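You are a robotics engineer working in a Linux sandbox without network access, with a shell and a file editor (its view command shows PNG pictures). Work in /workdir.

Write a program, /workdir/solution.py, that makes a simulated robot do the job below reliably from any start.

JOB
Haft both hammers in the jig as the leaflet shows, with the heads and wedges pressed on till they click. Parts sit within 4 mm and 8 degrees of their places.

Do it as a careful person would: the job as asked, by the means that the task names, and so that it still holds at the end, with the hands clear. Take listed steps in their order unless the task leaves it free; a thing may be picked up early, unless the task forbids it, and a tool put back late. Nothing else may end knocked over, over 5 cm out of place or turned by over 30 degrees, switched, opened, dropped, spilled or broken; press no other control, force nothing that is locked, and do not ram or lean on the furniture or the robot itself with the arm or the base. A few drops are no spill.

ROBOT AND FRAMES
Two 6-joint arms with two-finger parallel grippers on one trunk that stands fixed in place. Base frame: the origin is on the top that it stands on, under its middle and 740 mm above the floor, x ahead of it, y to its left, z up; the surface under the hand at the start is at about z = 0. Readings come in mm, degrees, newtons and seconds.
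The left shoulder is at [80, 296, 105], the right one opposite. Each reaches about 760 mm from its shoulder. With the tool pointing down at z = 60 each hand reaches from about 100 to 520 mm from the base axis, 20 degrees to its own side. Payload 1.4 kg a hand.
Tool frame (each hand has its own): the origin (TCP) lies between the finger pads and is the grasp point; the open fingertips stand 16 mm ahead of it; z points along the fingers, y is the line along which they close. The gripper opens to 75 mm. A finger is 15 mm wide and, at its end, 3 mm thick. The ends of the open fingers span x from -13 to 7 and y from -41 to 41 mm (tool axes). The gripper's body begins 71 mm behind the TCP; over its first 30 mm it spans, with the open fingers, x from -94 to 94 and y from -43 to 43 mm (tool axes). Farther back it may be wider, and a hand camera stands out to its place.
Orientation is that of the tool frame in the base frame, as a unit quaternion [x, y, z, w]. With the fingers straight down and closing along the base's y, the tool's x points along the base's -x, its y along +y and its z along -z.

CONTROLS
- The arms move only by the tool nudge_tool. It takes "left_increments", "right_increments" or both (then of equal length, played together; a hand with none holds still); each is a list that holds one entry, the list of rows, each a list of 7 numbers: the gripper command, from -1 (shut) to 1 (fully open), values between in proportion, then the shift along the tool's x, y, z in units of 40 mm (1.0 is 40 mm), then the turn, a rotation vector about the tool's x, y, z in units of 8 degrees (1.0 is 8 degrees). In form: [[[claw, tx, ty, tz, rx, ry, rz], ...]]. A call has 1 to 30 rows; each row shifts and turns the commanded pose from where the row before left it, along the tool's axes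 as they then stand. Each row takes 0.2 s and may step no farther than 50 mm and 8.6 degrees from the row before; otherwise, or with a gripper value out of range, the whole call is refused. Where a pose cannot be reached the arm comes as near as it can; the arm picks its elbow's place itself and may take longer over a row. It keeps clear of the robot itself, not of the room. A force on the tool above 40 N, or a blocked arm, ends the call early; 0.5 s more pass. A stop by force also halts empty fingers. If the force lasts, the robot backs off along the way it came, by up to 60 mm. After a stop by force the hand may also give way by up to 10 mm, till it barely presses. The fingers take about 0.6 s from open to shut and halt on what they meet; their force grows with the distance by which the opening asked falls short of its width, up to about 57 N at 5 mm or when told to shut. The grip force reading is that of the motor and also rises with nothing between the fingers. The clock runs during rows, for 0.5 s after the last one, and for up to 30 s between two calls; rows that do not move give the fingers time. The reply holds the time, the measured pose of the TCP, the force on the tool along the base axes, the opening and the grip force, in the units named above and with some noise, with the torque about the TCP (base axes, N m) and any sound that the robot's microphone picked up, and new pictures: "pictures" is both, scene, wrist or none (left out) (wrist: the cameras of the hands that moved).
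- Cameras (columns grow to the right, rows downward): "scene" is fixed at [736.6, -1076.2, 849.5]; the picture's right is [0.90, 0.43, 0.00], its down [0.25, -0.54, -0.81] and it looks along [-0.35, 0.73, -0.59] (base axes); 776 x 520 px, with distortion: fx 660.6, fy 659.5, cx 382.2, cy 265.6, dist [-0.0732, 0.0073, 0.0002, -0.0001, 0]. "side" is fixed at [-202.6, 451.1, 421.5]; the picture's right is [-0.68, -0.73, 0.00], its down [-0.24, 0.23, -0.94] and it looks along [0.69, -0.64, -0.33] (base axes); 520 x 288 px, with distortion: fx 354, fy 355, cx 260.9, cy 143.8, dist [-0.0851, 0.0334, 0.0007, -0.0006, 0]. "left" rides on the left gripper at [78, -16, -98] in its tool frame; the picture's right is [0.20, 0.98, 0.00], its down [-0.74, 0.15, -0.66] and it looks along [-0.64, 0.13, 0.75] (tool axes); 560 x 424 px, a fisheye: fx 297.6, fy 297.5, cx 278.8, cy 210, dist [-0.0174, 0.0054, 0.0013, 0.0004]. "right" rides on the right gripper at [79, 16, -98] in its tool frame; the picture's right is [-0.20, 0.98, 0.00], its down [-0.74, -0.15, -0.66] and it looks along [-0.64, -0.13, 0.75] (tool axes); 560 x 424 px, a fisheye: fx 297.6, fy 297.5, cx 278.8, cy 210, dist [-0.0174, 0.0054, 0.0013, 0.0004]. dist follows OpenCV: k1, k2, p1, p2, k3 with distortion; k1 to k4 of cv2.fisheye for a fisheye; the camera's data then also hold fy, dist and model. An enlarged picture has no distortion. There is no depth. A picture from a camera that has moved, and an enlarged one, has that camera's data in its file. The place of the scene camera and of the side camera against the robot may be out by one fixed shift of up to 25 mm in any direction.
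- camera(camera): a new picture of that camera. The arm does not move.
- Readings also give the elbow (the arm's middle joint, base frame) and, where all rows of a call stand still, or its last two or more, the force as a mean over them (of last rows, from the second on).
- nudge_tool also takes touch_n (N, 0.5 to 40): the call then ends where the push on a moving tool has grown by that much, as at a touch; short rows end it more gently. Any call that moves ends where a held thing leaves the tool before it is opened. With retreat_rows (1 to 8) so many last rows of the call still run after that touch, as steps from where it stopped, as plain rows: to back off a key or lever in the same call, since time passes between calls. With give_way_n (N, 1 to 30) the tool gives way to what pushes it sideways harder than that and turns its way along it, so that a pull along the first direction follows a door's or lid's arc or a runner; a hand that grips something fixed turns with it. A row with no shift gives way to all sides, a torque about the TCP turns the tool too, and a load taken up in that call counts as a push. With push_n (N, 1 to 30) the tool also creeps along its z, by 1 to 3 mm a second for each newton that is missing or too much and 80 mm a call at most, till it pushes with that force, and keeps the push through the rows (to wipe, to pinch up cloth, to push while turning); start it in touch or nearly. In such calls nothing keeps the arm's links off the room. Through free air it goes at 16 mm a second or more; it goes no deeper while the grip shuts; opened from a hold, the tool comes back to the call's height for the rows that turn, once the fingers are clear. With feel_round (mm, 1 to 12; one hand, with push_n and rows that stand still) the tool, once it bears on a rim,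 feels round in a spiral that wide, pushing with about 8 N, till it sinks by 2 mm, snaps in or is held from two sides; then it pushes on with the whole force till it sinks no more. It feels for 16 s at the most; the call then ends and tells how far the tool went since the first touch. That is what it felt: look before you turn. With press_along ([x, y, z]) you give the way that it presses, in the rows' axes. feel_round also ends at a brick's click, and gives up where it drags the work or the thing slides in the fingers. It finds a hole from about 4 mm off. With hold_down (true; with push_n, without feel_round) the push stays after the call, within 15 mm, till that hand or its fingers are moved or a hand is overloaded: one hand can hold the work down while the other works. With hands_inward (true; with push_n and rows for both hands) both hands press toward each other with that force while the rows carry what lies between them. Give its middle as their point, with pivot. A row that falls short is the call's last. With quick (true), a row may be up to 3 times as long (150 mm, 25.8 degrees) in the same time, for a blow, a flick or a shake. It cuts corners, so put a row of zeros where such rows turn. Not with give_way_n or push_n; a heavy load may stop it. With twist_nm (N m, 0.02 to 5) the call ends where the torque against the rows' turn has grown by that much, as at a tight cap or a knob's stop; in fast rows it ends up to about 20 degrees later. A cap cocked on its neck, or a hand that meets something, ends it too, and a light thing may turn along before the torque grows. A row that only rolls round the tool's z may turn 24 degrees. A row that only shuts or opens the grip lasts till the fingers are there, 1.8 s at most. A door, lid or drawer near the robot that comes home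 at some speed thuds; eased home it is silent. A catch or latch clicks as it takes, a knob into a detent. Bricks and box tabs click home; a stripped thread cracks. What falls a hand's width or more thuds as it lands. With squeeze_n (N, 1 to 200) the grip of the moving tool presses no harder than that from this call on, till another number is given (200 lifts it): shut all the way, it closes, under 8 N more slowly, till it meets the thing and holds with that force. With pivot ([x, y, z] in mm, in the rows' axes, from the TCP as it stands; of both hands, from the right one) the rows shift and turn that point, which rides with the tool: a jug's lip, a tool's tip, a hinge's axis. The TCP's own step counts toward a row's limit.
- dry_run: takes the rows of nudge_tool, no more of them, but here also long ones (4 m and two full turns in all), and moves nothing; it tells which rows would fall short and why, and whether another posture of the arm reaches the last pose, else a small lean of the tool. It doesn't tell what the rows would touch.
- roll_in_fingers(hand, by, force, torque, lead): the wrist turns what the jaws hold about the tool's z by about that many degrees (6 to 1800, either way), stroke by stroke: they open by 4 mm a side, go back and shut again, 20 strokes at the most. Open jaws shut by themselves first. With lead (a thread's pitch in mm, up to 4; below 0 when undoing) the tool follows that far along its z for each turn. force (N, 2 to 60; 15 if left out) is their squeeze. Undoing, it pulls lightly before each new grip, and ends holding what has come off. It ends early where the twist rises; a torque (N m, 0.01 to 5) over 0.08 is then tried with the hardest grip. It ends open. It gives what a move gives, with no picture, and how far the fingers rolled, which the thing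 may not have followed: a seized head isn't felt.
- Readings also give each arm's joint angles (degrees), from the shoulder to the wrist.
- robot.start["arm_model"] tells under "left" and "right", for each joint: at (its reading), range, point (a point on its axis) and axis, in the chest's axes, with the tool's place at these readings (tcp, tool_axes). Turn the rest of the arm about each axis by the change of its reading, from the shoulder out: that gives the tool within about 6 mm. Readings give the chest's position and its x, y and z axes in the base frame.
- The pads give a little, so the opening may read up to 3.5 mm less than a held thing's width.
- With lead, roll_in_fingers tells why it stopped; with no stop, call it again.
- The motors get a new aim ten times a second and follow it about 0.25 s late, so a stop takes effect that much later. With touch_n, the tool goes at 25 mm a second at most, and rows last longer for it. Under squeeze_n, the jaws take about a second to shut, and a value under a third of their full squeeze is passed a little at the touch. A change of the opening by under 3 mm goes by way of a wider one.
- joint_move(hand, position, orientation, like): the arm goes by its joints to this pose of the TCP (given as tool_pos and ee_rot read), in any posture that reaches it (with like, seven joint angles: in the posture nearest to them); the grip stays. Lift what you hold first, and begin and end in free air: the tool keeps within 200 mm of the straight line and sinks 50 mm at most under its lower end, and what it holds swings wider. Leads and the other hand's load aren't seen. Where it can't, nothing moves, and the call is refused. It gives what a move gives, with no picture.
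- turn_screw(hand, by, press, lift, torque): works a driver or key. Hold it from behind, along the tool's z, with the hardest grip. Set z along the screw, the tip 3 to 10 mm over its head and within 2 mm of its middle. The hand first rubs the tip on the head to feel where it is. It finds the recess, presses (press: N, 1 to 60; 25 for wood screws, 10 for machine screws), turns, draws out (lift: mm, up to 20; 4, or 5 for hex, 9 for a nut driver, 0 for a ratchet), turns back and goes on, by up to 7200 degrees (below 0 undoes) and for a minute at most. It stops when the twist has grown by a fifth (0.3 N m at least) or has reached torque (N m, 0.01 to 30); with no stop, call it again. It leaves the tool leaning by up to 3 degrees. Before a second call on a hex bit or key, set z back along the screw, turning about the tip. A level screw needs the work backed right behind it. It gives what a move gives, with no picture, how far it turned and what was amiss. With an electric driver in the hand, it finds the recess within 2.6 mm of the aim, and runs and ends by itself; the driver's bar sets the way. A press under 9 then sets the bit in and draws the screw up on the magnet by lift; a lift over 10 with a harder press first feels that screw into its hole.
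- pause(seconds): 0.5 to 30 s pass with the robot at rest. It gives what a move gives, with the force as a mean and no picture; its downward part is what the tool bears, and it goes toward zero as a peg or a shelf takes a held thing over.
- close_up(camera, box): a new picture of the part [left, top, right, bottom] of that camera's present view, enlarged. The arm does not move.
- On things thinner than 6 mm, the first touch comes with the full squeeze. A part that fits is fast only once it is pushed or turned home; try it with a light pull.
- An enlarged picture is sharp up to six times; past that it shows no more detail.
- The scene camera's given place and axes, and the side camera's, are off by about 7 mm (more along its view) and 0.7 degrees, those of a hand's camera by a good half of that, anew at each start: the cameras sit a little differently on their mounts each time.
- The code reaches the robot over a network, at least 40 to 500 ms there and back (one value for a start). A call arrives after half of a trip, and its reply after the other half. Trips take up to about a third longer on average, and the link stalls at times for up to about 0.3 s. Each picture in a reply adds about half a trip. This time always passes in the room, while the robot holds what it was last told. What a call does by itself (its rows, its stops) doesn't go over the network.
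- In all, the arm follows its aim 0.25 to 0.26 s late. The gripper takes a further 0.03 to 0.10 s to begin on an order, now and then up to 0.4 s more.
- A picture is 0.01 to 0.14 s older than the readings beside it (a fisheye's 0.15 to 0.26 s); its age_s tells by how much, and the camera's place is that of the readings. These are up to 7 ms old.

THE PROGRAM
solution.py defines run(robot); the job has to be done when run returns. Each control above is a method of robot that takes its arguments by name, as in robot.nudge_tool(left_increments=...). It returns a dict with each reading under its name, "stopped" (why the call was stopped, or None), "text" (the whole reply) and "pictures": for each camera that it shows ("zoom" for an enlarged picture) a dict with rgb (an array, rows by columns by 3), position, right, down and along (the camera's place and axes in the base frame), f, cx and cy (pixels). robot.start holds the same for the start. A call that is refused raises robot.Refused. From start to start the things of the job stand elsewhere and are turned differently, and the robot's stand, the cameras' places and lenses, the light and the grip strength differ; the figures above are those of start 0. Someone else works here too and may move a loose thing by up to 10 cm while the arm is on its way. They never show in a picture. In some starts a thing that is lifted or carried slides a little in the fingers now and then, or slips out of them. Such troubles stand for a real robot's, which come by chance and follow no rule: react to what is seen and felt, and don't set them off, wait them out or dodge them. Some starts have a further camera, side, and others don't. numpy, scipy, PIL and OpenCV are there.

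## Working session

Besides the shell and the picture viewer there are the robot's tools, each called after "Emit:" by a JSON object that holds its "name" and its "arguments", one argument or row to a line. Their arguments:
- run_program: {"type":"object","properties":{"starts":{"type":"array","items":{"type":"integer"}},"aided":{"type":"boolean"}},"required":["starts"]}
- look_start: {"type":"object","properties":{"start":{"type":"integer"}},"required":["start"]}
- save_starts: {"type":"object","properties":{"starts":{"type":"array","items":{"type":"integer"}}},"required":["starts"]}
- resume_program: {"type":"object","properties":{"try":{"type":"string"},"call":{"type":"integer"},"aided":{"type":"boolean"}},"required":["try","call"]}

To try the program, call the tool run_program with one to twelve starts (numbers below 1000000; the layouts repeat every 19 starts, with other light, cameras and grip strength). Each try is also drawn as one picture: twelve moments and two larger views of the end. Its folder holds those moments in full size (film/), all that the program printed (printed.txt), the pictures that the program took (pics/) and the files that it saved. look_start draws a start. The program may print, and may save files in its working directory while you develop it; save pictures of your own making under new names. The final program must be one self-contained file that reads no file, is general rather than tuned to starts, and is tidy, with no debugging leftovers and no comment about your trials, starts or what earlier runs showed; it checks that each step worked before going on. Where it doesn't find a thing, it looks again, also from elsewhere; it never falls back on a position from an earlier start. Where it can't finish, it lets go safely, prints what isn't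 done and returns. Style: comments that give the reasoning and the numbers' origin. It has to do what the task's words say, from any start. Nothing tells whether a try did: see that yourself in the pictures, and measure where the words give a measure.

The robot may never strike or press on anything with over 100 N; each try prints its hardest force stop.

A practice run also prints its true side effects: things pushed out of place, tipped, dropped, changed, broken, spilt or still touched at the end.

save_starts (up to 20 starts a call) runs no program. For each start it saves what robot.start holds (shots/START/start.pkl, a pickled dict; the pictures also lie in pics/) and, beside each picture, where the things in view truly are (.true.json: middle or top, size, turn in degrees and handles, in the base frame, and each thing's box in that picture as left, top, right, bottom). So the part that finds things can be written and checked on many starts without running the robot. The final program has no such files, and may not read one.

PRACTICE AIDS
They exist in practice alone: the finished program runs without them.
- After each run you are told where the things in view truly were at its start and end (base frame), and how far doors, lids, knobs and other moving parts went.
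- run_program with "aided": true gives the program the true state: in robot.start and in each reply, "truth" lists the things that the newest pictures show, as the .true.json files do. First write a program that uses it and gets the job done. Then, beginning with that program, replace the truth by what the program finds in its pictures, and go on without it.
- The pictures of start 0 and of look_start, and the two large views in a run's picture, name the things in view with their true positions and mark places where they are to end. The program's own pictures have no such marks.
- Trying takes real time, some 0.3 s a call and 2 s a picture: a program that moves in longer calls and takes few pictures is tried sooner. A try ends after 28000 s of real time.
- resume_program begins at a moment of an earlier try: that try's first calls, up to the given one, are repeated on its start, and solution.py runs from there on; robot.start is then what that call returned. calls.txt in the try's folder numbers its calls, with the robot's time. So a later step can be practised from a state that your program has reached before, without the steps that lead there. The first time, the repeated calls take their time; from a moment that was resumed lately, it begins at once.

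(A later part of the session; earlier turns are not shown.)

```bash
cd /workdir && ls -la && wc -l src/*.py *.py
```

```text
total 204
drwxr-xr-x  9 agent agent  4096 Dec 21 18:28 .
drwxr-xr-x 22 root  root   4096 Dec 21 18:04 ..
drwxr-xr-x  2 agent agent  4096 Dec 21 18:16 __pycache__
-rw-r--r--  1 agent agent 94751 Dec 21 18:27 calib.pkl
-rw-r--r--  1 agent agent  3393 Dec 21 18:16 dev.py
-rw-r--r--  1 agent agent  2081 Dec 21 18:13 kin.py
-rw-r--r--  1 agent agent   963 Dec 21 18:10 lay.py
-rw-r--r--  1 agent agent   168 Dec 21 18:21 lib.py
-rw-r--r--  1 agent agent  5575 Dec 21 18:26 models.py
-rw-r--r--  1 agent agent   825 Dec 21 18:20 mont.py
drwxr-xr-x  2 agent agent  4096 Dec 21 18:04 pics
drwxr-xr-x 12 agent agent  4096 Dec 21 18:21 runs
-rw-r--r--  1 agent agent  2560 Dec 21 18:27 shapes.pkl
drwxr-xr-x 21 agent agent  4096 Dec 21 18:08 shots
-rw-r--r--  1 agent agent  2474 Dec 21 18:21 solution.py
drwxr-xr-x  2 agent agent  4096 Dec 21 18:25 src
drwxr-xr-x  3 agent agent  4096 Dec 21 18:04 start0
-rw-r--r--  1 agent agent  1233 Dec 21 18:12 t1.py
-rw-r--r--  1 agent agent   664 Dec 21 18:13 t2.py
-rw-r--r--  1 agent agent   659 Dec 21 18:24 t3.py
-rw-r--r--  1 agent agent   518 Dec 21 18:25 t4.py
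-rw-r--r--  1 agent agent   642 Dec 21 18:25 t5.py
-rw-r--r--  1 agent agent  2155 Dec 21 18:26 t6.py
-rw-r--r--  1 agent agent   981 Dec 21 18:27 t7.py
-rw-r--r--  1 agent agent  1751 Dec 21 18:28 t8.py
drwxr-xr-x  2 agent agent  4096 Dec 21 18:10 v
    9 src/00_head.py
  117 src/10_geometry.py
   90 src/20_solids.py
  209 src/30_vision.py
   55 dev.py
   40 kin.py
   18 lay.py
    4 lib.py
   80 models.py
   12 mont.py
   36 solution.py
   21 t1.py
   14 t2.py
   13 t3.py
    9 t4.py
   12 t5.py
   35 t6.py
   14 t7.py
   30 t8.py
  818 total
```

```bash
cd /workdir && cat src/00_head.py src/10_geometry.py src/20_solids.py
```

```text
"""Haft two hammers in the jig: shafts, then heads, then wedges, as the leaflet shows."""

import itertools

import cv2
import numpy as np
from scipy.spatial import ConvexHull
from scipy.spatial.transform import Rotation

# ---------------------------------------------------------------------------
# Poses (4 x 4 matrices, mm and degrees) and the arm's kinematics
# ---------------------------------------------------------------------------

def pose(p=(0, 0, 0), R=None):
    T = np.eye(4)
    T[:3, 3] = p
    if R is not None:
        T[:3, :3] = R
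    return T


def shift(x=0.0, y=0.0, z=0.0):
    return pose((x, y, z))


def turn(x=0.0, y=0.0, z=0.0):
    """The turn by a rotation vector in degrees."""
    return pose(R=cv2.Rodrigues(np.radians([x, y, z]))[0])


def inv(T):
    return pose(-T[:3, :3].T @ T[:3, 3], T[:3, :3].T)


def apply(T, points):
    return np.asarray(points, float) @ T[:3, :3].T + T[:3, 3]


def rotvec(T):
    return np.degrees(Rotation.from_matrix(T[:3, :3]).as_rotvec())


def step(v):
    """The pose for six numbers: a shift and a rotation vector."""
    return shift(*v[:3]) @ turn(*v[3:6])


def gap(A, B):
    """The six numbers that lead from pose A to pose B, in A's axes."""
    D = inv(A) @ B
    return np.concatenate([D[:3, 3], rotvec(D)])


def norm(v):
    return np.linalg.norm(v, axis=-1)


def unit(v):
    return v / np.maximum(norm(v), 1e-9)[..., None]


def heading(v):
    return np.degrees(np.arctan2(v[1], v[0]))


def wrap(angle):
    return (angle + 180) % 360 - 180


def angle_between(a, b):
    return np.degrees(np.arccos(np.clip(unit(a) @ unit(b), -1, 1)))


DOWN = turn(y=180)      # fingers down, closing along y, camera toward -x


class Kinematics:
    """One arm. Its lengths are those of robot.start["arm_model"], turned to the
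    readings HOME, at which the upper arm stands upright and the tool points down."""

    HOME = np.array([0, 0, 90, 90, 90, 0.0])
    LOW = np.array([-148, -88, 2, -88, 2, -118.0])
    HIGH = np.array([173, 118, 175, 88, 178, 118.0])
    POINTS = np.array([[0, 0, 64], [20, 0, 105], [20, 0, 369], [265, 0, 429], [265, 0, 355], [265, 0, 355.0]])
    TOOL = shift(221, 0, 188.7) @ DOWN

    def __init__(self, hand):
        s = self.sign = 1 if hand == "right" else -1
        self.foot = np.array([60, -300.0 * s, 0])
        self.axes = np.array([[0, 0, s], [0, 1, 0], [0, 1, 0], [0, 1, 0], [-s, 0, 0], [0, 0, -s]], float)

    def links(self, q):
        """How each of the six links is displaced from its place at HOME."""
        T, out = pose(self.foot), []
        for point, axis, angle in zip(self.POINTS, self.axes, q - self.HOME):
            M = turn(*(axis * angle))
            M[:3, 3] = point - M[:3, :3] @ point
            T = T @ M
            out.append(T)
        return out

    def forward(self, q):
        return self.links(q)[5] @ self.TOOL

    def inverse(self, T):
        """The joints for a tool pose, and the room left to the nearest joint limit
        (degrees; below zero out of reach). The last two axes meet in the wrist
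        point, which fixes the arm's plane; the rest is a triangle in that plane."""
        x, z = T[:3, 0], T[:3, 2]
        wrist = T[:3, 3] - 44 * x - 166.3 * z - self.foot
        swing = np.arctan2(wrist[1], wrist[0])
        out, across = np.array([np.cos(swing), np.sin(swing), 0]), np.array([-np.sin(swing), np.cos(swing), 0])
        rise = np.arctan2(z[2], z @ out)
        r = np.hypot(wrist[0], wrist[1]) - 74 * np.cos(rise) - 20
        h = wrist[2] - 74 * np.sin(rise) - 105
        upper, fore = 264.0, np.hypot(245, 60)
        bend = np.arccos(np.clip((r * r + h * h - upper ** 2 - fore ** 2) / (2 * upper * fore), -1, 1))
        shoulder = 90 - np.degrees(np.arctan2(h, r) + np.arctan2(fore * np.sin(bend), upper + fore * np.cos(bend)))
        elbow = np.degrees(bend + np.arctan2(60, 245))
        x0 = np.sin(rise) * out - [0, 0, np.cos(rise)]
        q = np.array([self.sign * np.degrees(swing), shoulder, elbow,
                      wrap(90 - np.degrees(rise) - shoulder - elbow),
                      90 - self.sign * np.degrees(np.arcsin(np.clip(z @ across, -1, 1))),
                      self.sign * np.degrees(np.arctan2(x @ np.cross(z, x0), x @ x0))])
        return q, min((upper + fore - np.hypot(r, h)) / 2, (q - self.LOW).min(), (self.HIGH - q).min())

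# ---------------------------------------------------------------------------
# Shapes of the things, for matching their outlines to pictures
# ---------------------------------------------------------------------------

WOOD, STEEL, HOLE, METAL, PAPER = range(5)


def oval(a, b, n=32):
    t = np.arange(n) * 2 * np.pi / n
    return np.stack([a * np.cos(t), b * np.sin(t)], 1)


def oblong(a, b, r=0.0):
    """A rectangle of half sides a and b with corners rounded to r."""
    t = np.radians([0, 22.5, 45, 67.5, 90] if r else [45])
    return np.vstack([np.stack([r * np.cos(t + k * np.pi / 2) + sx * (a - r),
                                r * np.sin(t + k * np.pi / 2) + sy * (b - r)], 1)
                      for k, (sx, sy) in enumerate([(1, 1), (-1, 1), (-1, -1), (1, -1)])])


def stack(sections, axis=2):
    """Rings of points from (place along the axis, outline) pairs."""
    rings = np.array([np.c_[outline, np.full(len(outline), at)] for at, outline in sections])
    return np.roll(rings, axis + 1, axis=2)


class Solid:
    """A body skinned over stacks of rings, with flat marks (rims of holes) on it.
    It keeps short bits of edge with the normals of the faces on their two sides,
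    and the convex slices between the rings, which tell what it hides."""

    def __init__(self, bodies, marks=(), pitch=3.0):
        edges, self.slices = [], []
        for rings, material in bodies:
            ahead = np.roll(rings, -1, axis=1)
            axis = unit(rings[-1].mean(0) - rings[0].mean(0))
            sides = unit(np.cross(ahead[1:] - rings[:-1], rings[1:] - ahead[:-1]))
            cap = np.broadcast_to(axis, sides[:1].shape)
            faces = np.concatenate([-cap, sides, cap])
            edges.append((rings, ahead, faces[:-1], faces[1:], material))
            edges.append((rings[:-1], rings[1:], np.roll(sides, 1, axis=1), sides, material))
            for low, high in zip(rings, rings[1:]):
                if np.ptp(np.r_[low, high] @ axis) > 0.05:
                    planes = ConvexHull(np.r_[low, high], qhull_options="QJ").equations
                    self.slices.append(planes[np.unique(planes.round(2), axis=0, return_index=True)[1]])
        for ring, normal, material in marks:
            face = np.broadcast_to(np.array(normal, float), ring.shape)
            ahead = np.roll(ring, -1, axis=0)
            outward = unit(np.cross(ahead - ring, face))
            outward *= np.sign(((ring - ring.mean(0)) * outward).sum(1))[:, None]
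            edges.append((ring, ahead, face, 1e-3 * outward - face, -1 - material))
        rows = np.vstack([np.c_[np.hstack([np.reshape(v, (-1, 3)) for v in e[:4]]), np.full(np.size(e[0]) // 3, e[4])]
                          for e in edges])
        length = norm(rows[:, 3:6] - rows[:, :3])
        rows, length = rows[length > 1e-3], length[length > 1e-3]
        count = np.ceil(length / pitch).astype(int)
        share = np.concatenate([(np.arange(n) + 0.5) / n for n in count])[:, None]
        rows = np.repeat(rows, count, axis=0)
        self.points = rows[:, :3] + share * (rows[:, 3:6] - rows[:, :3])
        self.along = unit(rows[:, 3:6] - rows[:, :3])
        self.left, self.right = rows[:, 6:9], rows[:, 9:12]
        self.is_mark = rows[:, 12] < 0
        self.material = np.where(self.is_mark, -1 - rows[:, 12], rows[:, 12]).astype(int)
        self.smooth = (self.left * self.right).sum(1) > np.cos(np.radians(28))
        self.corners = np.vstack([rings.reshape(-1, 3) for rings, _ in bodies])
        self.middle = (self.corners.min(0) + self.corners.max(0)) / 2
        self.radius = norm(self.corners - self.middle).max()

    def hides(self, eye, points, grow=0.0):
        """Which points lie behind or in this body, grown by some mm, as seen from the eye."""
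        rays, hidden = points - eye, np.zeros(len(points), bool)
        for planes in self.slices:
            room = grow - planes[:, :3] @ eye - planes[:, 3]
            rate = rays @ planes[:, :3].T
            t = room / np.where(np.abs(rate) < 1e-9, 1e-9, rate)
            hidden |= np.where(rate < 0, t, 0).max(1) < np.minimum(np.where(rate >= 0, t, 1).min(1), 1)
        return hidden

    def outline(self, eye):
        """The bits of edge that bound the body or a mark as seen from the eye: their
        indices, and their outward normals at right angles to the line of sight."""
        rays = unit(self.points - eye)
        a, b = (self.left * rays).sum(1), (self.right * rays).sum(1)
        chosen = np.flatnonzero(np.where(self.is_mark, a < -0.15, a * b < 0))
        rays, middle = rays[chosen], unit(self.left[chosen] + self.right[chosen])
        normals = unit(np.cross(self.along[chosen], rays))
        normals *= np.sign((normals * middle).sum(1))[:, None]
        rounded = unit(middle - rays * (middle * rays).sum(1)[:, None])
        return chosen, np.where(self.smooth[chosen, None], rounded, normals)
```

```bash
cd /workdir && cat src/30_vision.py models.py lib.py dev.py lay.py
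```

```text
# ---------------------------------------------------------------------------
# Pictures, and fitting outlines to them
# ---------------------------------------------------------------------------

def soft(x):
    return 1 / (1 + np.exp(-np.clip(x, -30, 30)))


def tints(rgb):
    """Log red over green, log green over blue and log brightness. The first two
    do not change with shadow; the offset of 8 tames the grain in dark pixels."""
    rgb = rgb + np.float32(8)
    return np.stack([np.log(rgb[..., 0] / rgb[..., 1]), np.log(rgb[..., 1] / rgb[..., 2]),
                     np.log(rgb @ np.float32([0.3, 0.5, 0.2]))], -1)


class View:
    """A picture with its camera. Colours are taken relative to the green mat,
    which cancels the light and the camera's cast."""

    def __init__(self, picture, mat=None):
        self.rgb = cv2.GaussianBlur(np.asarray(picture["rgb"], np.float32), (0, 0), 0.7)
        self.size = np.array(self.rgb.shape[1::-1])
        axes = np.array([picture["right"], picture["down"], picture["along"]], float).T
        self.told = pose(picture["position"], Rotation.from_matrix(axes).as_matrix())
        self.pose = self.told
        self.f = np.array([picture["f"], picture.get("fy", picture["f"])], float)
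        self.centre = np.array([picture["cx"], picture["cy"]], float)
        self.model, self.dist = picture.get("model"), np.array(picture.get("dist", np.zeros(5)), float)
        self.screens = []       # (solid, its pose in the camera's frame, margin): what may stand in the way
        t = tints(self.rgb[::4, ::4]).reshape(-1, 3)
        green = t[(t[:, 1] - t[:, 0] > 0.27) & (t[:, 1] - t[:, 0] < 0.55) & (t[:, 0] < 0.06) & (t[:, 2] > 3.9)]
        if len(green) > 0.04 * len(t):
            mat = np.append(np.median(green[:, :2], axis=0), np.percentile(green[:, 2], 65))
        self.mat = np.array([-0.22, 0.18, 4.85]) if mat is None else mat

    def project(self, points):
        """Pixels of points given in the camera's frame."""
        xy, z, k = points[..., :2], points[..., 2:], self.dist
        if self.model == "fisheye":
            r = np.maximum(norm(xy)[..., None], 1e-9)
            t = np.arctan2(r, z)
            return self.centre + self.f * xy / r * t * np.polyval([k[3], k[2], k[1], k[0], 1], t * t)
        xy = np.where(z > 1, xy / np.maximum(z, 1), 1e3)
        r2 = np.minimum((xy * xy).sum(-1, keepdims=True), 1.5)
        return self.centre + self.f * xy * (1 + k[0] * r2 + k[1] * r2 * r2)

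    def pixels(self, points):
        return self.project(apply(inv(self.pose), points))

    def covers(self, pixels, border=3):
        inside = ((pixels >= border) & (pixels <= self.size - 1 - border)).all(-1)
        return inside & (norm(pixels - self.centre) < 305) if self.model == "fisheye" else inside

    def colours(self, pixels):
        flat = np.float32(pixels).reshape(-1, 2)
        rows = np.resize(flat, (-(-len(flat) // 512), 512, 2))
        rgb = cv2.remap(self.rgb, rows, None, cv2.INTER_LINEAR, borderMode=cv2.BORDER_REPLICATE)
        return rgb.reshape(-1, 3)[:len(flat)].reshape(*pixels.shape[:-1], 3)

    def likeness(self, rgb):
        """How much colours look like each material, and like the mat (last), 0 to 1.
        Against the mat, greys read about +0.27 red and -0.2 yellow, the woods over
        +0.5 red; the blackened steel is under half as bright even on its lit side."""
        red, yellow, light = np.moveaxis(tints(rgb) - self.mat, -1, 0)
        wood = soft((red + 0.5 * yellow - 0.38) / 0.05)
        not_green = soft((red - yellow - 0.17) / 0.04)
        steel = (1 - wood) * np.maximum(not_green * soft((-0.3 - light) / 0.08), soft((-1.0 - light) / 0.08))
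        pale = (1 - wood) * not_green * soft((light + 0.3) / 0.08)
        mat = (1 - wood) * (1 - not_green) * soft((light + 1.0) / 0.08)
        return np.stack([wood, steel, soft(-light / 0.4), pale, pale, mat], -1)


class Edges:
    """What a picture shows across the outline that a solid would have at a pose
    (in the camera's frame): for each bit of the outline, how strong a fitting edge
    is at each pixel's distance along its normal, up to reach."""

    def __init__(self, view, solid, T, reach, screens=(), part=None, most=260):
        eye = inv(T)[:3, 3]
        chosen, normals = solid.outline(eye)
        points = solid.points[chosen]
        pixels = view.project(apply(T, points))
        keep = np.flatnonzero(view.covers(pixels) & (True if part is None else part(points)))
        cell = 3.0      # pixels: edges nearer than this to each other would tell the same twice
        while True:
            cells = np.floor(pixels[keep] / cell) @ [1, 4096] + 0.1 * solid.material[chosen[keep]]
            keep = keep[np.unique(cells, return_index=True)[1]]
            if len(keep) <= most:
                break
            cell *= 1.4
        lifted = points[keep] + 0.4 * normals[keep] + 0.8 * unit(eye - points[keep])
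        keep = keep[~solid.hides(eye, lifted)]
        for other, place, margin in (*view.screens, *screens):
            keep = keep[~other.hides(inv(place)[:3, 3], apply(inv(place) @ T, points[keep]), margin)]
        self.count, self.reach = len(keep), reach
        if not self.count:
            return
        self.local, self.material = points[keep], solid.material[chosen[keep]]
        self.points, self.normals = apply(T, self.local), normals[keep] @ T[:3, :3].T
        self.pixels = pixels[keep]
        self.across = view.project(self.points + 0.1 * self.normals) - self.pixels
        self.scale = norm(self.across) / 0.1       # pixels per mm
        self.across = unit(self.across)
        self.offsets = np.arange(-reach, reach + 1.0)
        line = self.pixels[:, None] + np.arange(-reach - 2, reach + 3.0)[:, None] * self.across[:, None]
        aside = self.across[:, None, ::-1] * [1.2, -1.2]
        rgb = (view.colours(line - aside) + view.colours(line) + view.colours(line + aside)) / 3
        like = view.likeness(rgb)[np.arange(self.count), :, self.material]
        drop = np.clip(like[:, :-4] - like[:, 4:], 0, 1)
        slope = norm(rgb[:, 3:-1] - rgb[:, 1:-3]) / 2
        fits = np.where(self.material[:, None] == HOLE, np.minimum(8 * drop, 1), 0.3 * like[:, :-4] + 0.7 * drop)
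        self.slope = slope * view.covers(line[:, 2:-2], 1)
        self.strength = fits * self.slope / (self.slope + 5)
        self.lever = np.c_[self.normals, np.radians(np.cross(self.points, self.normals))] * self.scale[:, None]

    def peaks(self):
        """The four best edges on each normal: offsets to a fraction of a pixel, strengths."""
        s, row = self.slope, np.arange(self.count)[:, None]
        top = (s[:, 1:-1] > s[:, :-2]) & (s[:, 1:-1] >= s[:, 2:])
        strength = np.where(top, self.strength[:, 1:-1], 0)
        best = np.argsort(-strength, axis=1)[:, :4]
        before, at, after = s[row, best], s[row, best + 1], s[row, best + 2]
        fraction = 0.5 * (after - before) / np.maximum(2 * at - before - after, 1e-6)
        return self.offsets[best + 1] + np.clip(fraction, -0.5, 0.5), strength[row, best]


class Fit:
    """Fits unknowns x so that the outlines of solids lie on the pictures' edges.

    items: (view, solid) or (view, solid, part), where part picks the points to use.
    places(x): the pose of each item's solid in its camera's frame.
    spread: how far x is expected to be from zero (standard deviations, or a covariance)."""

    def __init__(self, items, places, spread, start=None):
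        self.items, self.places = items, places
        spread = np.asarray(spread, float)
        self.prior = np.diag(spread ** 2) if spread.ndim == 1 else spread
        self.x = np.zeros(len(self.prior)) if start is None else np.array(start, float)
        self.cov = self.prior

    def measure(self, reach):
        """The edges near the present outlines, and how x moves each bit across them."""
        now = self.places(self.x)
        sizes = 1e-3 * np.sqrt(np.diag(self.prior))
        nudged = [self.places(self.x + d) for d in np.diag(sizes)]
        self.edges, rates = [], []
        for i, (view, solid, *part) in enumerate(self.items):
            others = [(item[1], now[j], 0.3) for j, item in enumerate(self.items) if j != i and item[0] is view]
            edges = Edges(view, solid, now[i], int(np.ceil(reach)), others, *part)
            self.edges.append(edges)
            if edges.count:
                D = np.array([T[i] @ inv(now[i]) for T in nudged])
                moves = np.c_[D[:, :3, 3], np.degrees(D[:, [2, 0, 1], [1, 2, 0]] - D[:, [1, 2, 0], [2, 0, 1]]) / 2]
                rates.append(edges.lever @ (moves / sizes[:, None]).T)
        return [e for e in self.edges if e.count], rates

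    def search(self, reach, rounds=6, tries=500):
        """A wide search for a first hold: draws of x are scored by the edge strength
        under their outlines, and the draws close in on the best ones."""
        random, cov = np.random.default_rng(0), self.prior * 1.5
        for k in range(rounds):
            edges, rates = self.measure(reach)
            if not edges:
                break
            rate = np.vstack(rates)
            draws = random.standard_normal((tries, len(cov))) @ np.linalg.cholesky(cov).T
            moved = draws @ rate.T
            blur = float(np.clip(0.2 * moved.std(), 1.0, 12))
            field = cv2.GaussianBlur(np.vstack([e.strength for e in edges]), (0, 1), blur, sigmaY=1e-3)
            field = np.pad(field * blur, ((0, 0), (1, 1)))
            index = np.clip(np.rint(moved + edges[0].reach + 1), 0, field.shape[1] - 1).astype(int)
            total = self.x + draws
            score = field[np.arange(len(field)), index].mean(1)
            score *= np.exp(-0.01 * (total @ np.linalg.inv(self.prior) * total).sum(1))
            best = draws[np.argsort(-score)[:max(12, tries // 20)]]
            self.x = self.x + best[:6].mean(0)
            cov = np.cov(best.T).reshape(cov.shape) + 0.08 * cov
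        return self

    def refine(self, widths=(5, 2.5, 1.3, 0.8)):
        """Least squares to the nearest strong edges within a narrowing band (pixels)."""
        weight0 = np.linalg.inv(self.prior)
        for width in widths:
            edges, rates = self.measure(3 * width + 2)
            self.misses = np.zeros(0)
            if not edges:
                break
            rate = np.vstack(rates)
            offsets, strengths = (np.vstack(v) for v in zip(*[e.peaks() for e in edges]))
            dx, row = np.zeros(len(self.x)), np.arange(len(rate))
            for _ in range(4):
                miss = offsets - (rate @ dx)[:, None]
                trust = strengths * np.exp(-0.5 * (miss / (1.5 * width)) ** 2)
                best = trust.argmax(1)
                # Neighbouring bits share their errors, so each counts as if good to 1.5 pixels only.
                weight = trust[row, best] / max(width, 1.5) ** 2
                H = rate.T @ (weight[:, None] * rate) + weight0
                dx = np.linalg.solve(H, rate.T @ (weight * offsets[row, best]) - weight0 @ self.x)
            self.x, self.cov = self.x + dx, np.linalg.inv(H)
            self.misses = np.where(strengths[row, best] > 0.1, offsets[row, best] - rate @ dx, np.inf)
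        ends = np.cumsum([0] + [e.count for e in self.edges])
        self.hits = [np.abs(self.misses[a:b]) < 1.6 * widths[-1] + 0.3 for a, b in zip(ends, ends[1:])]
        return self

    def share(self, i=0):
        """The part of an item's visible outline that lies on an edge."""
        return self.hits[i].mean() if len(self.hits[i]) >= 8 else 0.0

from lib import *
def ring3(outline,z,at=(0,0)): return np.c_[outline+at,np.full(len(outline),z)]
def jig(p):
    return Solid([(stack([(0,oblong(p['pa'],p['pb'],p['pr'])),(p['ph']-p['pc'],oblong(p['pa'],p['pb'],p['pr'])),(p['ph'],oblong(p['pa']-p['pc'],p['pb']-p['pc'],p['pr']))]),STEEL),
                  (stack([(p['ph'],oblong(p['ba'],p['bb'],p['br'])),(p['h'],oblong(p['ba'],p['bb'],p['br']))]),WOOD)],
                 [(ring3(oval(p['sa'],p['sb']),p['h'],(-p['sx'],0)),(0,0,1),HOLE),(ring3(oval(p['la'],p['lb']),p['h'],(p['lx'],0)),(0,0,1),HOLE)])
JIG=dict(pa=112,pb=52,pr=2,pc=1,ph=12,ba=100,bb=30,br=4,h=74,sx=62,sa=14,sb=10.5,lx=62,la=17,lb=12.5)
def draw(view,fit,k=1,img=None):
    im=np.ascontiguousarray(view.rgb[...,::-1].clip(0,255).astype(np.uint8)) if img is None else img
    if k!=1: im=cv2.resize(im,None,fx=k,fy=k,interpolation=cv2.INTER_CUBIC)
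    hits=getattr(fit,'hits',None)
    fit.measure(3) if hits is None else None
    for i,(it,e) in enumerate(zip(fit.items,fit.edges)):
        if it[0] is view and e.count:
            for j,u in enumerate(e.pixels):
                ok=hits is None or hits[i][j]
                cv2.circle(im,tuple((((u+.5)*k-.5)*8).round().astype(int)),9,(255,255,0) if ok else (0,0,255),-1,cv2.LINE_AA,3)
    return im
def truth_pose(t): return shift(t['centre'][0],t['centre'][1],0)@turn(z=t['yaw'])
from scipy.spatial import cKDTree
def shapefit(make,p,free,obs,widths=(8,5,3,2,1.3,1,1),sig=3.0):
    """obs: list of dict(view, place(x)->T cam, spread, x, part)"""
    p=dict(p)
    for w in widths:
        S=make(p); dS=[]
        for k in free:
            q=dict(p); q[k]+=1e-4; s2=make(q)
            if len(s2.points)!=len(S.points): q[k]-=2e-4; dS.append((S.points-make(q).points)/1e-4)
            else: dS.append((s2.points-S.points)/1e-4)
        tree=cKDTree(S.points); H=np.eye(len(free))/sig**2; g=np.zeros(len(free)); rs=[]
        for o in obs:
            f=Fit([(o['view'],S,*([o['part']] if 'part' in o else []))],lambda x:[o['place'](x)],o['spread'],o.get('x')); f.refine((w,)); o['x']=f.x; o['fit']=f
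            es,rates=f.measure(3*w+2)
            if not es: continue
            e=es[0]; off,st=e.peaks(); tr=st*np.exp(-.5*(off/(1.5*w))**2); b=tr.argmax(1); r=np.arange(e.count); wt=tr[r,b]/max(w,1.5)**2; m=off[r,b]
            idx=tree.query(e.local)[1]; T=o['place'](f.x)
            B=np.array([((d[idx]@T[:3,:3].T)*e.normals).sum(1)*e.scale for d in dS]).T; A=rates[0]
            W0=np.linalg.inv(f.prior); Haa=A.T@(wt[:,None]*A)+W0; Hab=A.T@(wt[:,None]*B); ga=A.T@(wt*m)-W0@f.x
            H+=B.T@(wt[:,None]*B)-Hab.T@np.linalg.solve(Haa,Hab); g+=B.T@(wt*m)-Hab.T@np.linalg.solve(Haa,ga); rs.append(np.sqrt((wt*m*m).sum()/wt.sum()))
            f.refine((w,))
        d=np.linalg.solve(H,g)
        for k,v in zip(free,d): p[k]+=v
    print('rms',np.array(rs)); sd=np.sqrt(np.diag(np.linalg.inv(H)))
    print({k:f'{p[k]:.2f}±{s:.2f}' for k,s in zip(free,sd)})
    return p
def jig(p):
    c=p['pc']; o=lambda d:oblong(p['pa']-d,p['pb']-d,p['pr'])
    return Solid([(stack([(0,o(c)),(c,o(0)),(p['ph']-c,o(0)),(p['ph'],o(c))]),STEEL),
                  (stack([(p['ph'],oblong(p['ba'],p['bb'],p['br'])),(p['h'],oblong(p['ba'],p['bb'],p['br']))]),WOOD)],
                 [(ring3(oval(p['sa'],p['sb']),p['h'],(-p['sx'],0)),(0,0,1),HOLE),(ring3(oval(p['la'],p['lb']),p['h'],(p['lx'],0)),(0,0,1),HOLE)])
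JIG=dict(pa=112,pb=52,pr=1.5,pc=1,ph=14,ba=100,bb=32,br=4,h=74,sx=65,sa=13.6,sb=10.1,lx=65,la=16.6,lb=12.1)
FR=[.012,.1,.2,.3,.4,.5,.6,.7,.8,.9,.96,1]
def shaft(p):
    sec=[(0,oval(p['a0']-p['ch'],p['b0']-p['ch']))]+[(f*p['zs'],oval(p[f'a{i}'],p[f'b{i}'])) for i,f in enumerate(FR)]
    sec+=[(p['zs']+.01,oval(p['ta'],p['tb'])),(p['zt'],oval(p['ta'],p['tb'])),(p['zt']+.01,oval(p['ua'],p['ub'])),(p['L'],oval(p['ua'],p['ub']))]
    return Solid([(stack(sec),WOOD)])
def shaft0(L,a,b,zs,zt,ta,tb):
    p=dict(L=L,ch=1,zs=zs,zt=zt,ta=ta,tb=tb,ua=ta-.7,ub=tb-.7)
    for i,k in enumerate([1,1,1,1,.97,.93,.87,.8,.75,.77,.82,.82]): p[f'a{i}']=a*k; p[f'b{i}']=b*k
    return p
ASH=shaft0(275,16,11.5,250,263,10.5,7.5); HICK=shaft0(250,13,9.5,228,240,8.5,6)
def ball(p):
    t=np.radians([-55,-40,-25,-10,5,20,35,50,65,80]); c=lambda r:oval(r,r)
    h=p['h']
    return Solid([(stack([(-h,oblong(p['ba'],p['bb'],p['br'])),(h,oblong(p['ba'],p['bb'],p['br']))]),STEEL),
      (stack([(p['ba'],c(p['n0'])),(p['ba']+2,c(p['n1']))]+[(p['bx']+p['R']*np.sin(a),c(p['R']*np.cos(a))) for a in t],0),STEEL),
      (stack([(-p['x3'],c(p['r3'])),(-p['x2'],c(p['r2'])),(-p['x1'],c(p['r1'])),(-p['ba'],c(p['r0']))],0),STEEL),
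      (stack([(-p['x5'],c(p['r5'])),(-p['x4'],c(p['r3'])),(-p['x3'],c(p['r3']))],0),METAL)],
      [(ring3(oval(p['ea'],p['eb']),s*h),(0,0,s),HOLE) for s in(1,-1)])
BALL=dict(h=12,ba=17,bb=11.5,br=4,n0=9,n1=7.5,bx=32,R=11,x1=21,r1=7.5,r0=9,x2=27,r2=10.7,x3=39,r3=11.5,x4=43,x5=44,r5=9,ea=9,eb=6.5)
def cross(p):
    h=p['h']; r=p['r']
    return Solid([(stack([(-p['x0'],oblong(p['w'],h,r)),(p['x1'],oblong(p['w'],h,r)),(p['x2'],oblong(p['w2'],p['h2'],r)),(p['x3'],oblong(p['w2']-.5,p['h3'],r*.5))],0),STEEL),
      (stack([(-p['x5'],oblong(p['f5'],p['f5'],p['fr'])),(-p['x5']+1,oblong(p['f'],p['f'],p['fr'])),(-p['x0'],oblong(p['f'],p['f'],p['fr']))],0),METAL)],
      [(ring3(oval(p['ea'],p['eb']),s*h),(0,0,s),HOLE) for s in(1,-1)])
CROSS=dict(h=13.5,w=13.5,r=1,x0=43,x1=27,x2=62,w2=13,h2=2.5,x3=64,h3=1.2,x5=46,f=12.5,f5=11.5,fr=2,ea=11,eb=8)
def rack(p):
    o=oblong(p['a'],p['b'],p['r'])
    return Solid([(stack([(0,o),(p['h'],o)]),WOOD)])
RACK=dict(a=42,b=20,r=4,h=21)
import glob
for _f in sorted(glob.glob('/workdir/src/*.py')):
    exec(compile(open(_f).read(),_f,'exec'))
np.set_printoptions(precision=2,suppress=True,linewidth=200)
import numpy as np, pickle, time
from scipy.spatial.transform import Rotation as Rot
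from kin import ik, fk, margin, LO, HI
np.set_printoptions(precision=2,suppress=True,linewidth=200)
def Rx(a): return Rot.from_euler('x',a,degrees=True).as_matrix()
def Ry(a): return Rot.from_euler('y',a,degrees=True).as_matrix()
def Rz(a): return Rot.from_euler('z',a,degrees=True).as_matrix()
DOWN=np.diag([-1.,1,-1])
def rv(R): return np.degrees(Rot.from_matrix(R).as_rotvec())
class Dev:
    def __init__(s,robot):
        s.r=robot; s.last=robot.start; s.log=[]; s.cmd={h:s.pose(h) for h in ('left','right')}; s.claw={'left':1,'right':1}; s.n=0
    def pose(s,h): return np.array(s.last[h+'_tool_pos']),Rot.from_quat(s.last[h+'_ee_rot']).as_matrix()
    def q(s,h): return np.delete(np.array(s.last[h+'_joint angles']),2)
    def call(s,name,**kw):
        r=getattr(s.r,name)(**kw); s.n+=1
        if 'left_tool_pos' in r or 'right_tool_pos' in r: s.last={**s.last,**r}
        s.log.append(dict(n=s.n,name=name,kw=kw,cmd=dict(s.cmd),last={k:v for k,v in s.last.items() if k not in('pictures','text')},pics={k:{a:b for a,b in p.items() if a!='rgb'} for k,p in r.get('pictures',{}).items()}))
        return r
    def save(s): pickle.dump(s.log,open('log.pkl','wb'))
    def rows(s,h,poses):
        p,R=s.cmd[h]; out=[]
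        for p2,R2 in poses:
            out.append([float(s.claw[h]),*(R.T@(p2-p)/40).tolist(),*(rv(R.T@R2)/8).tolist()]); p,R=p2,R2
        return out
    def follow(s,h,poses,**kw):
        for i in range(0,len(poses),30):
            rows=s.rows(h,poses[i:i+30]); s.cmd[h]=poses[i:i+30][-1]
            r=s.call('nudge_tool',**{h+'_increments':[rows]},**kw)
            if r['stopped']: print('STOP',r['stopped']); break
        return r
    def line(s,h,p,R=None,step=40,turn=7,still=0,**kw):
        p0,R0=s.cmd[h]; R=R0 if R is None else R; p=np.array(p,float); w=rv(R0.T@R)
        n=int(max(1,np.ceil(np.linalg.norm(p-p0)/step),np.ceil(np.linalg.norm(w)/turn)))
        return s.follow(h,[(p0+(p-p0)*k/n,R0@Rot.from_rotvec(np.radians(w)*k/n).as_matrix()) for k in range(1,n+1)]+[(p,R)]*still,**kw)
    def joint(s,h,p,R,still=0,**kw):
        q0=ik(h,*s.cmd[h])[0]; q1=ik(h,np.array(p,float),R)[0]
        if margin(h,np.array(p,float),R)<0: print('unreachable',p,q1); return
        n=1
        while True:
            P=[fk(h,q0+(q1-q0)*k/n) for k in range(n+1)]
            if all(np.linalg.norm(a[0]-b[0])<45 and np.linalg.norm(rv(a[1].T@b[1]))<8 for a,b in zip(P,P[1:])): break
            n+=1
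        return s.follow(h,P[1:]+[P[-1]]*still,**kw)
    def err(s,h,tag=''):
        p,R=s.pose(h); pc,Rc=s.cmd[h]
        print(s.n,tag,'t',s.last['time_s'],'p',p,'dp',p-pc,'dr',rv(R@Rc.T),'dq',s.q(h)-ik(h,pc,Rc)[0],'F',s.last[h+'_ft_force'],'w',s.last[h+'_gripper_width'])
    def zoom(s,h,pt,k,aspect=424/560):
        """zoom k times on the read direction of a base point"""
        import cv2
        p,R=s.pose(h); sg=1 if h=='right' else -1
        c=p+R@[78.5,16.3*sg,-97.5]; ax=np.array([[-.202*sg,.979,0],[0,0,0],[-.643,-.133*sg,.754]]); ax[1]=np.cross(ax[2],ax[0])
        v=ax@R.T@(np.array(pt)-c); th=np.arctan2(np.hypot(*v[:2]),v[2]); u=np.array([278.8,210])+297.6*th*v[:2]/np.hypot(*v[:2])
        w=np.array([280,212])/k; u=np.clip(u,w,[559,423]-w)
        return s.call('close_up',camera=h,box=[int(u[0]-w[0]),int(u[1]-w[1]),int(u[0]+w[0]),int(u[1]+w[1])])
import json,pickle,glob,numpy as np
def things(i):
    th={}
    for f in glob.glob(f'/workdir/shots/{i}/pics/*.true.json'):
        for t in json.load(open(f))['things']: th[t['name']]=t
    return th
if __name__=='__main__':
  for i in range(19):
    th=things(i)
    j=th['hafting jig']; a=np.radians(j['yaw']); R=np.array([[np.cos(a),np.sin(a)],[-np.sin(a),np.cos(a)]])
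    c=np.array(j['centre'][:2]); sg=np.sign(c[1]); sh=np.array([60,300*sg]); sh2=np.array([60,-300*sg])
    out=f"{i:2d} jig {c} {j['yaw']} arm{(R@(sh-c)).round()} "
    for n,k in (('short hickory shaft','S'),('long ash shaft','L'),('ball pein head','B'),('cross pein head','C'),('wedge rack','R'),('leaflet','F')):
        t=th.get(n)
        if t is None: out+=f' {k} none'; continue
        p=np.array(t['centre'][:2]); q=R@(p-c)
        out+=f" | {k} {q[0]:.0f},{q[1]:.0f} a{(t['yaw']-j['yaw']+180)%360-180:.0f} r{np.linalg.norm(p-sh):.0f}/{np.linalg.norm(p-sh2):.0f}"
    print(out)
```

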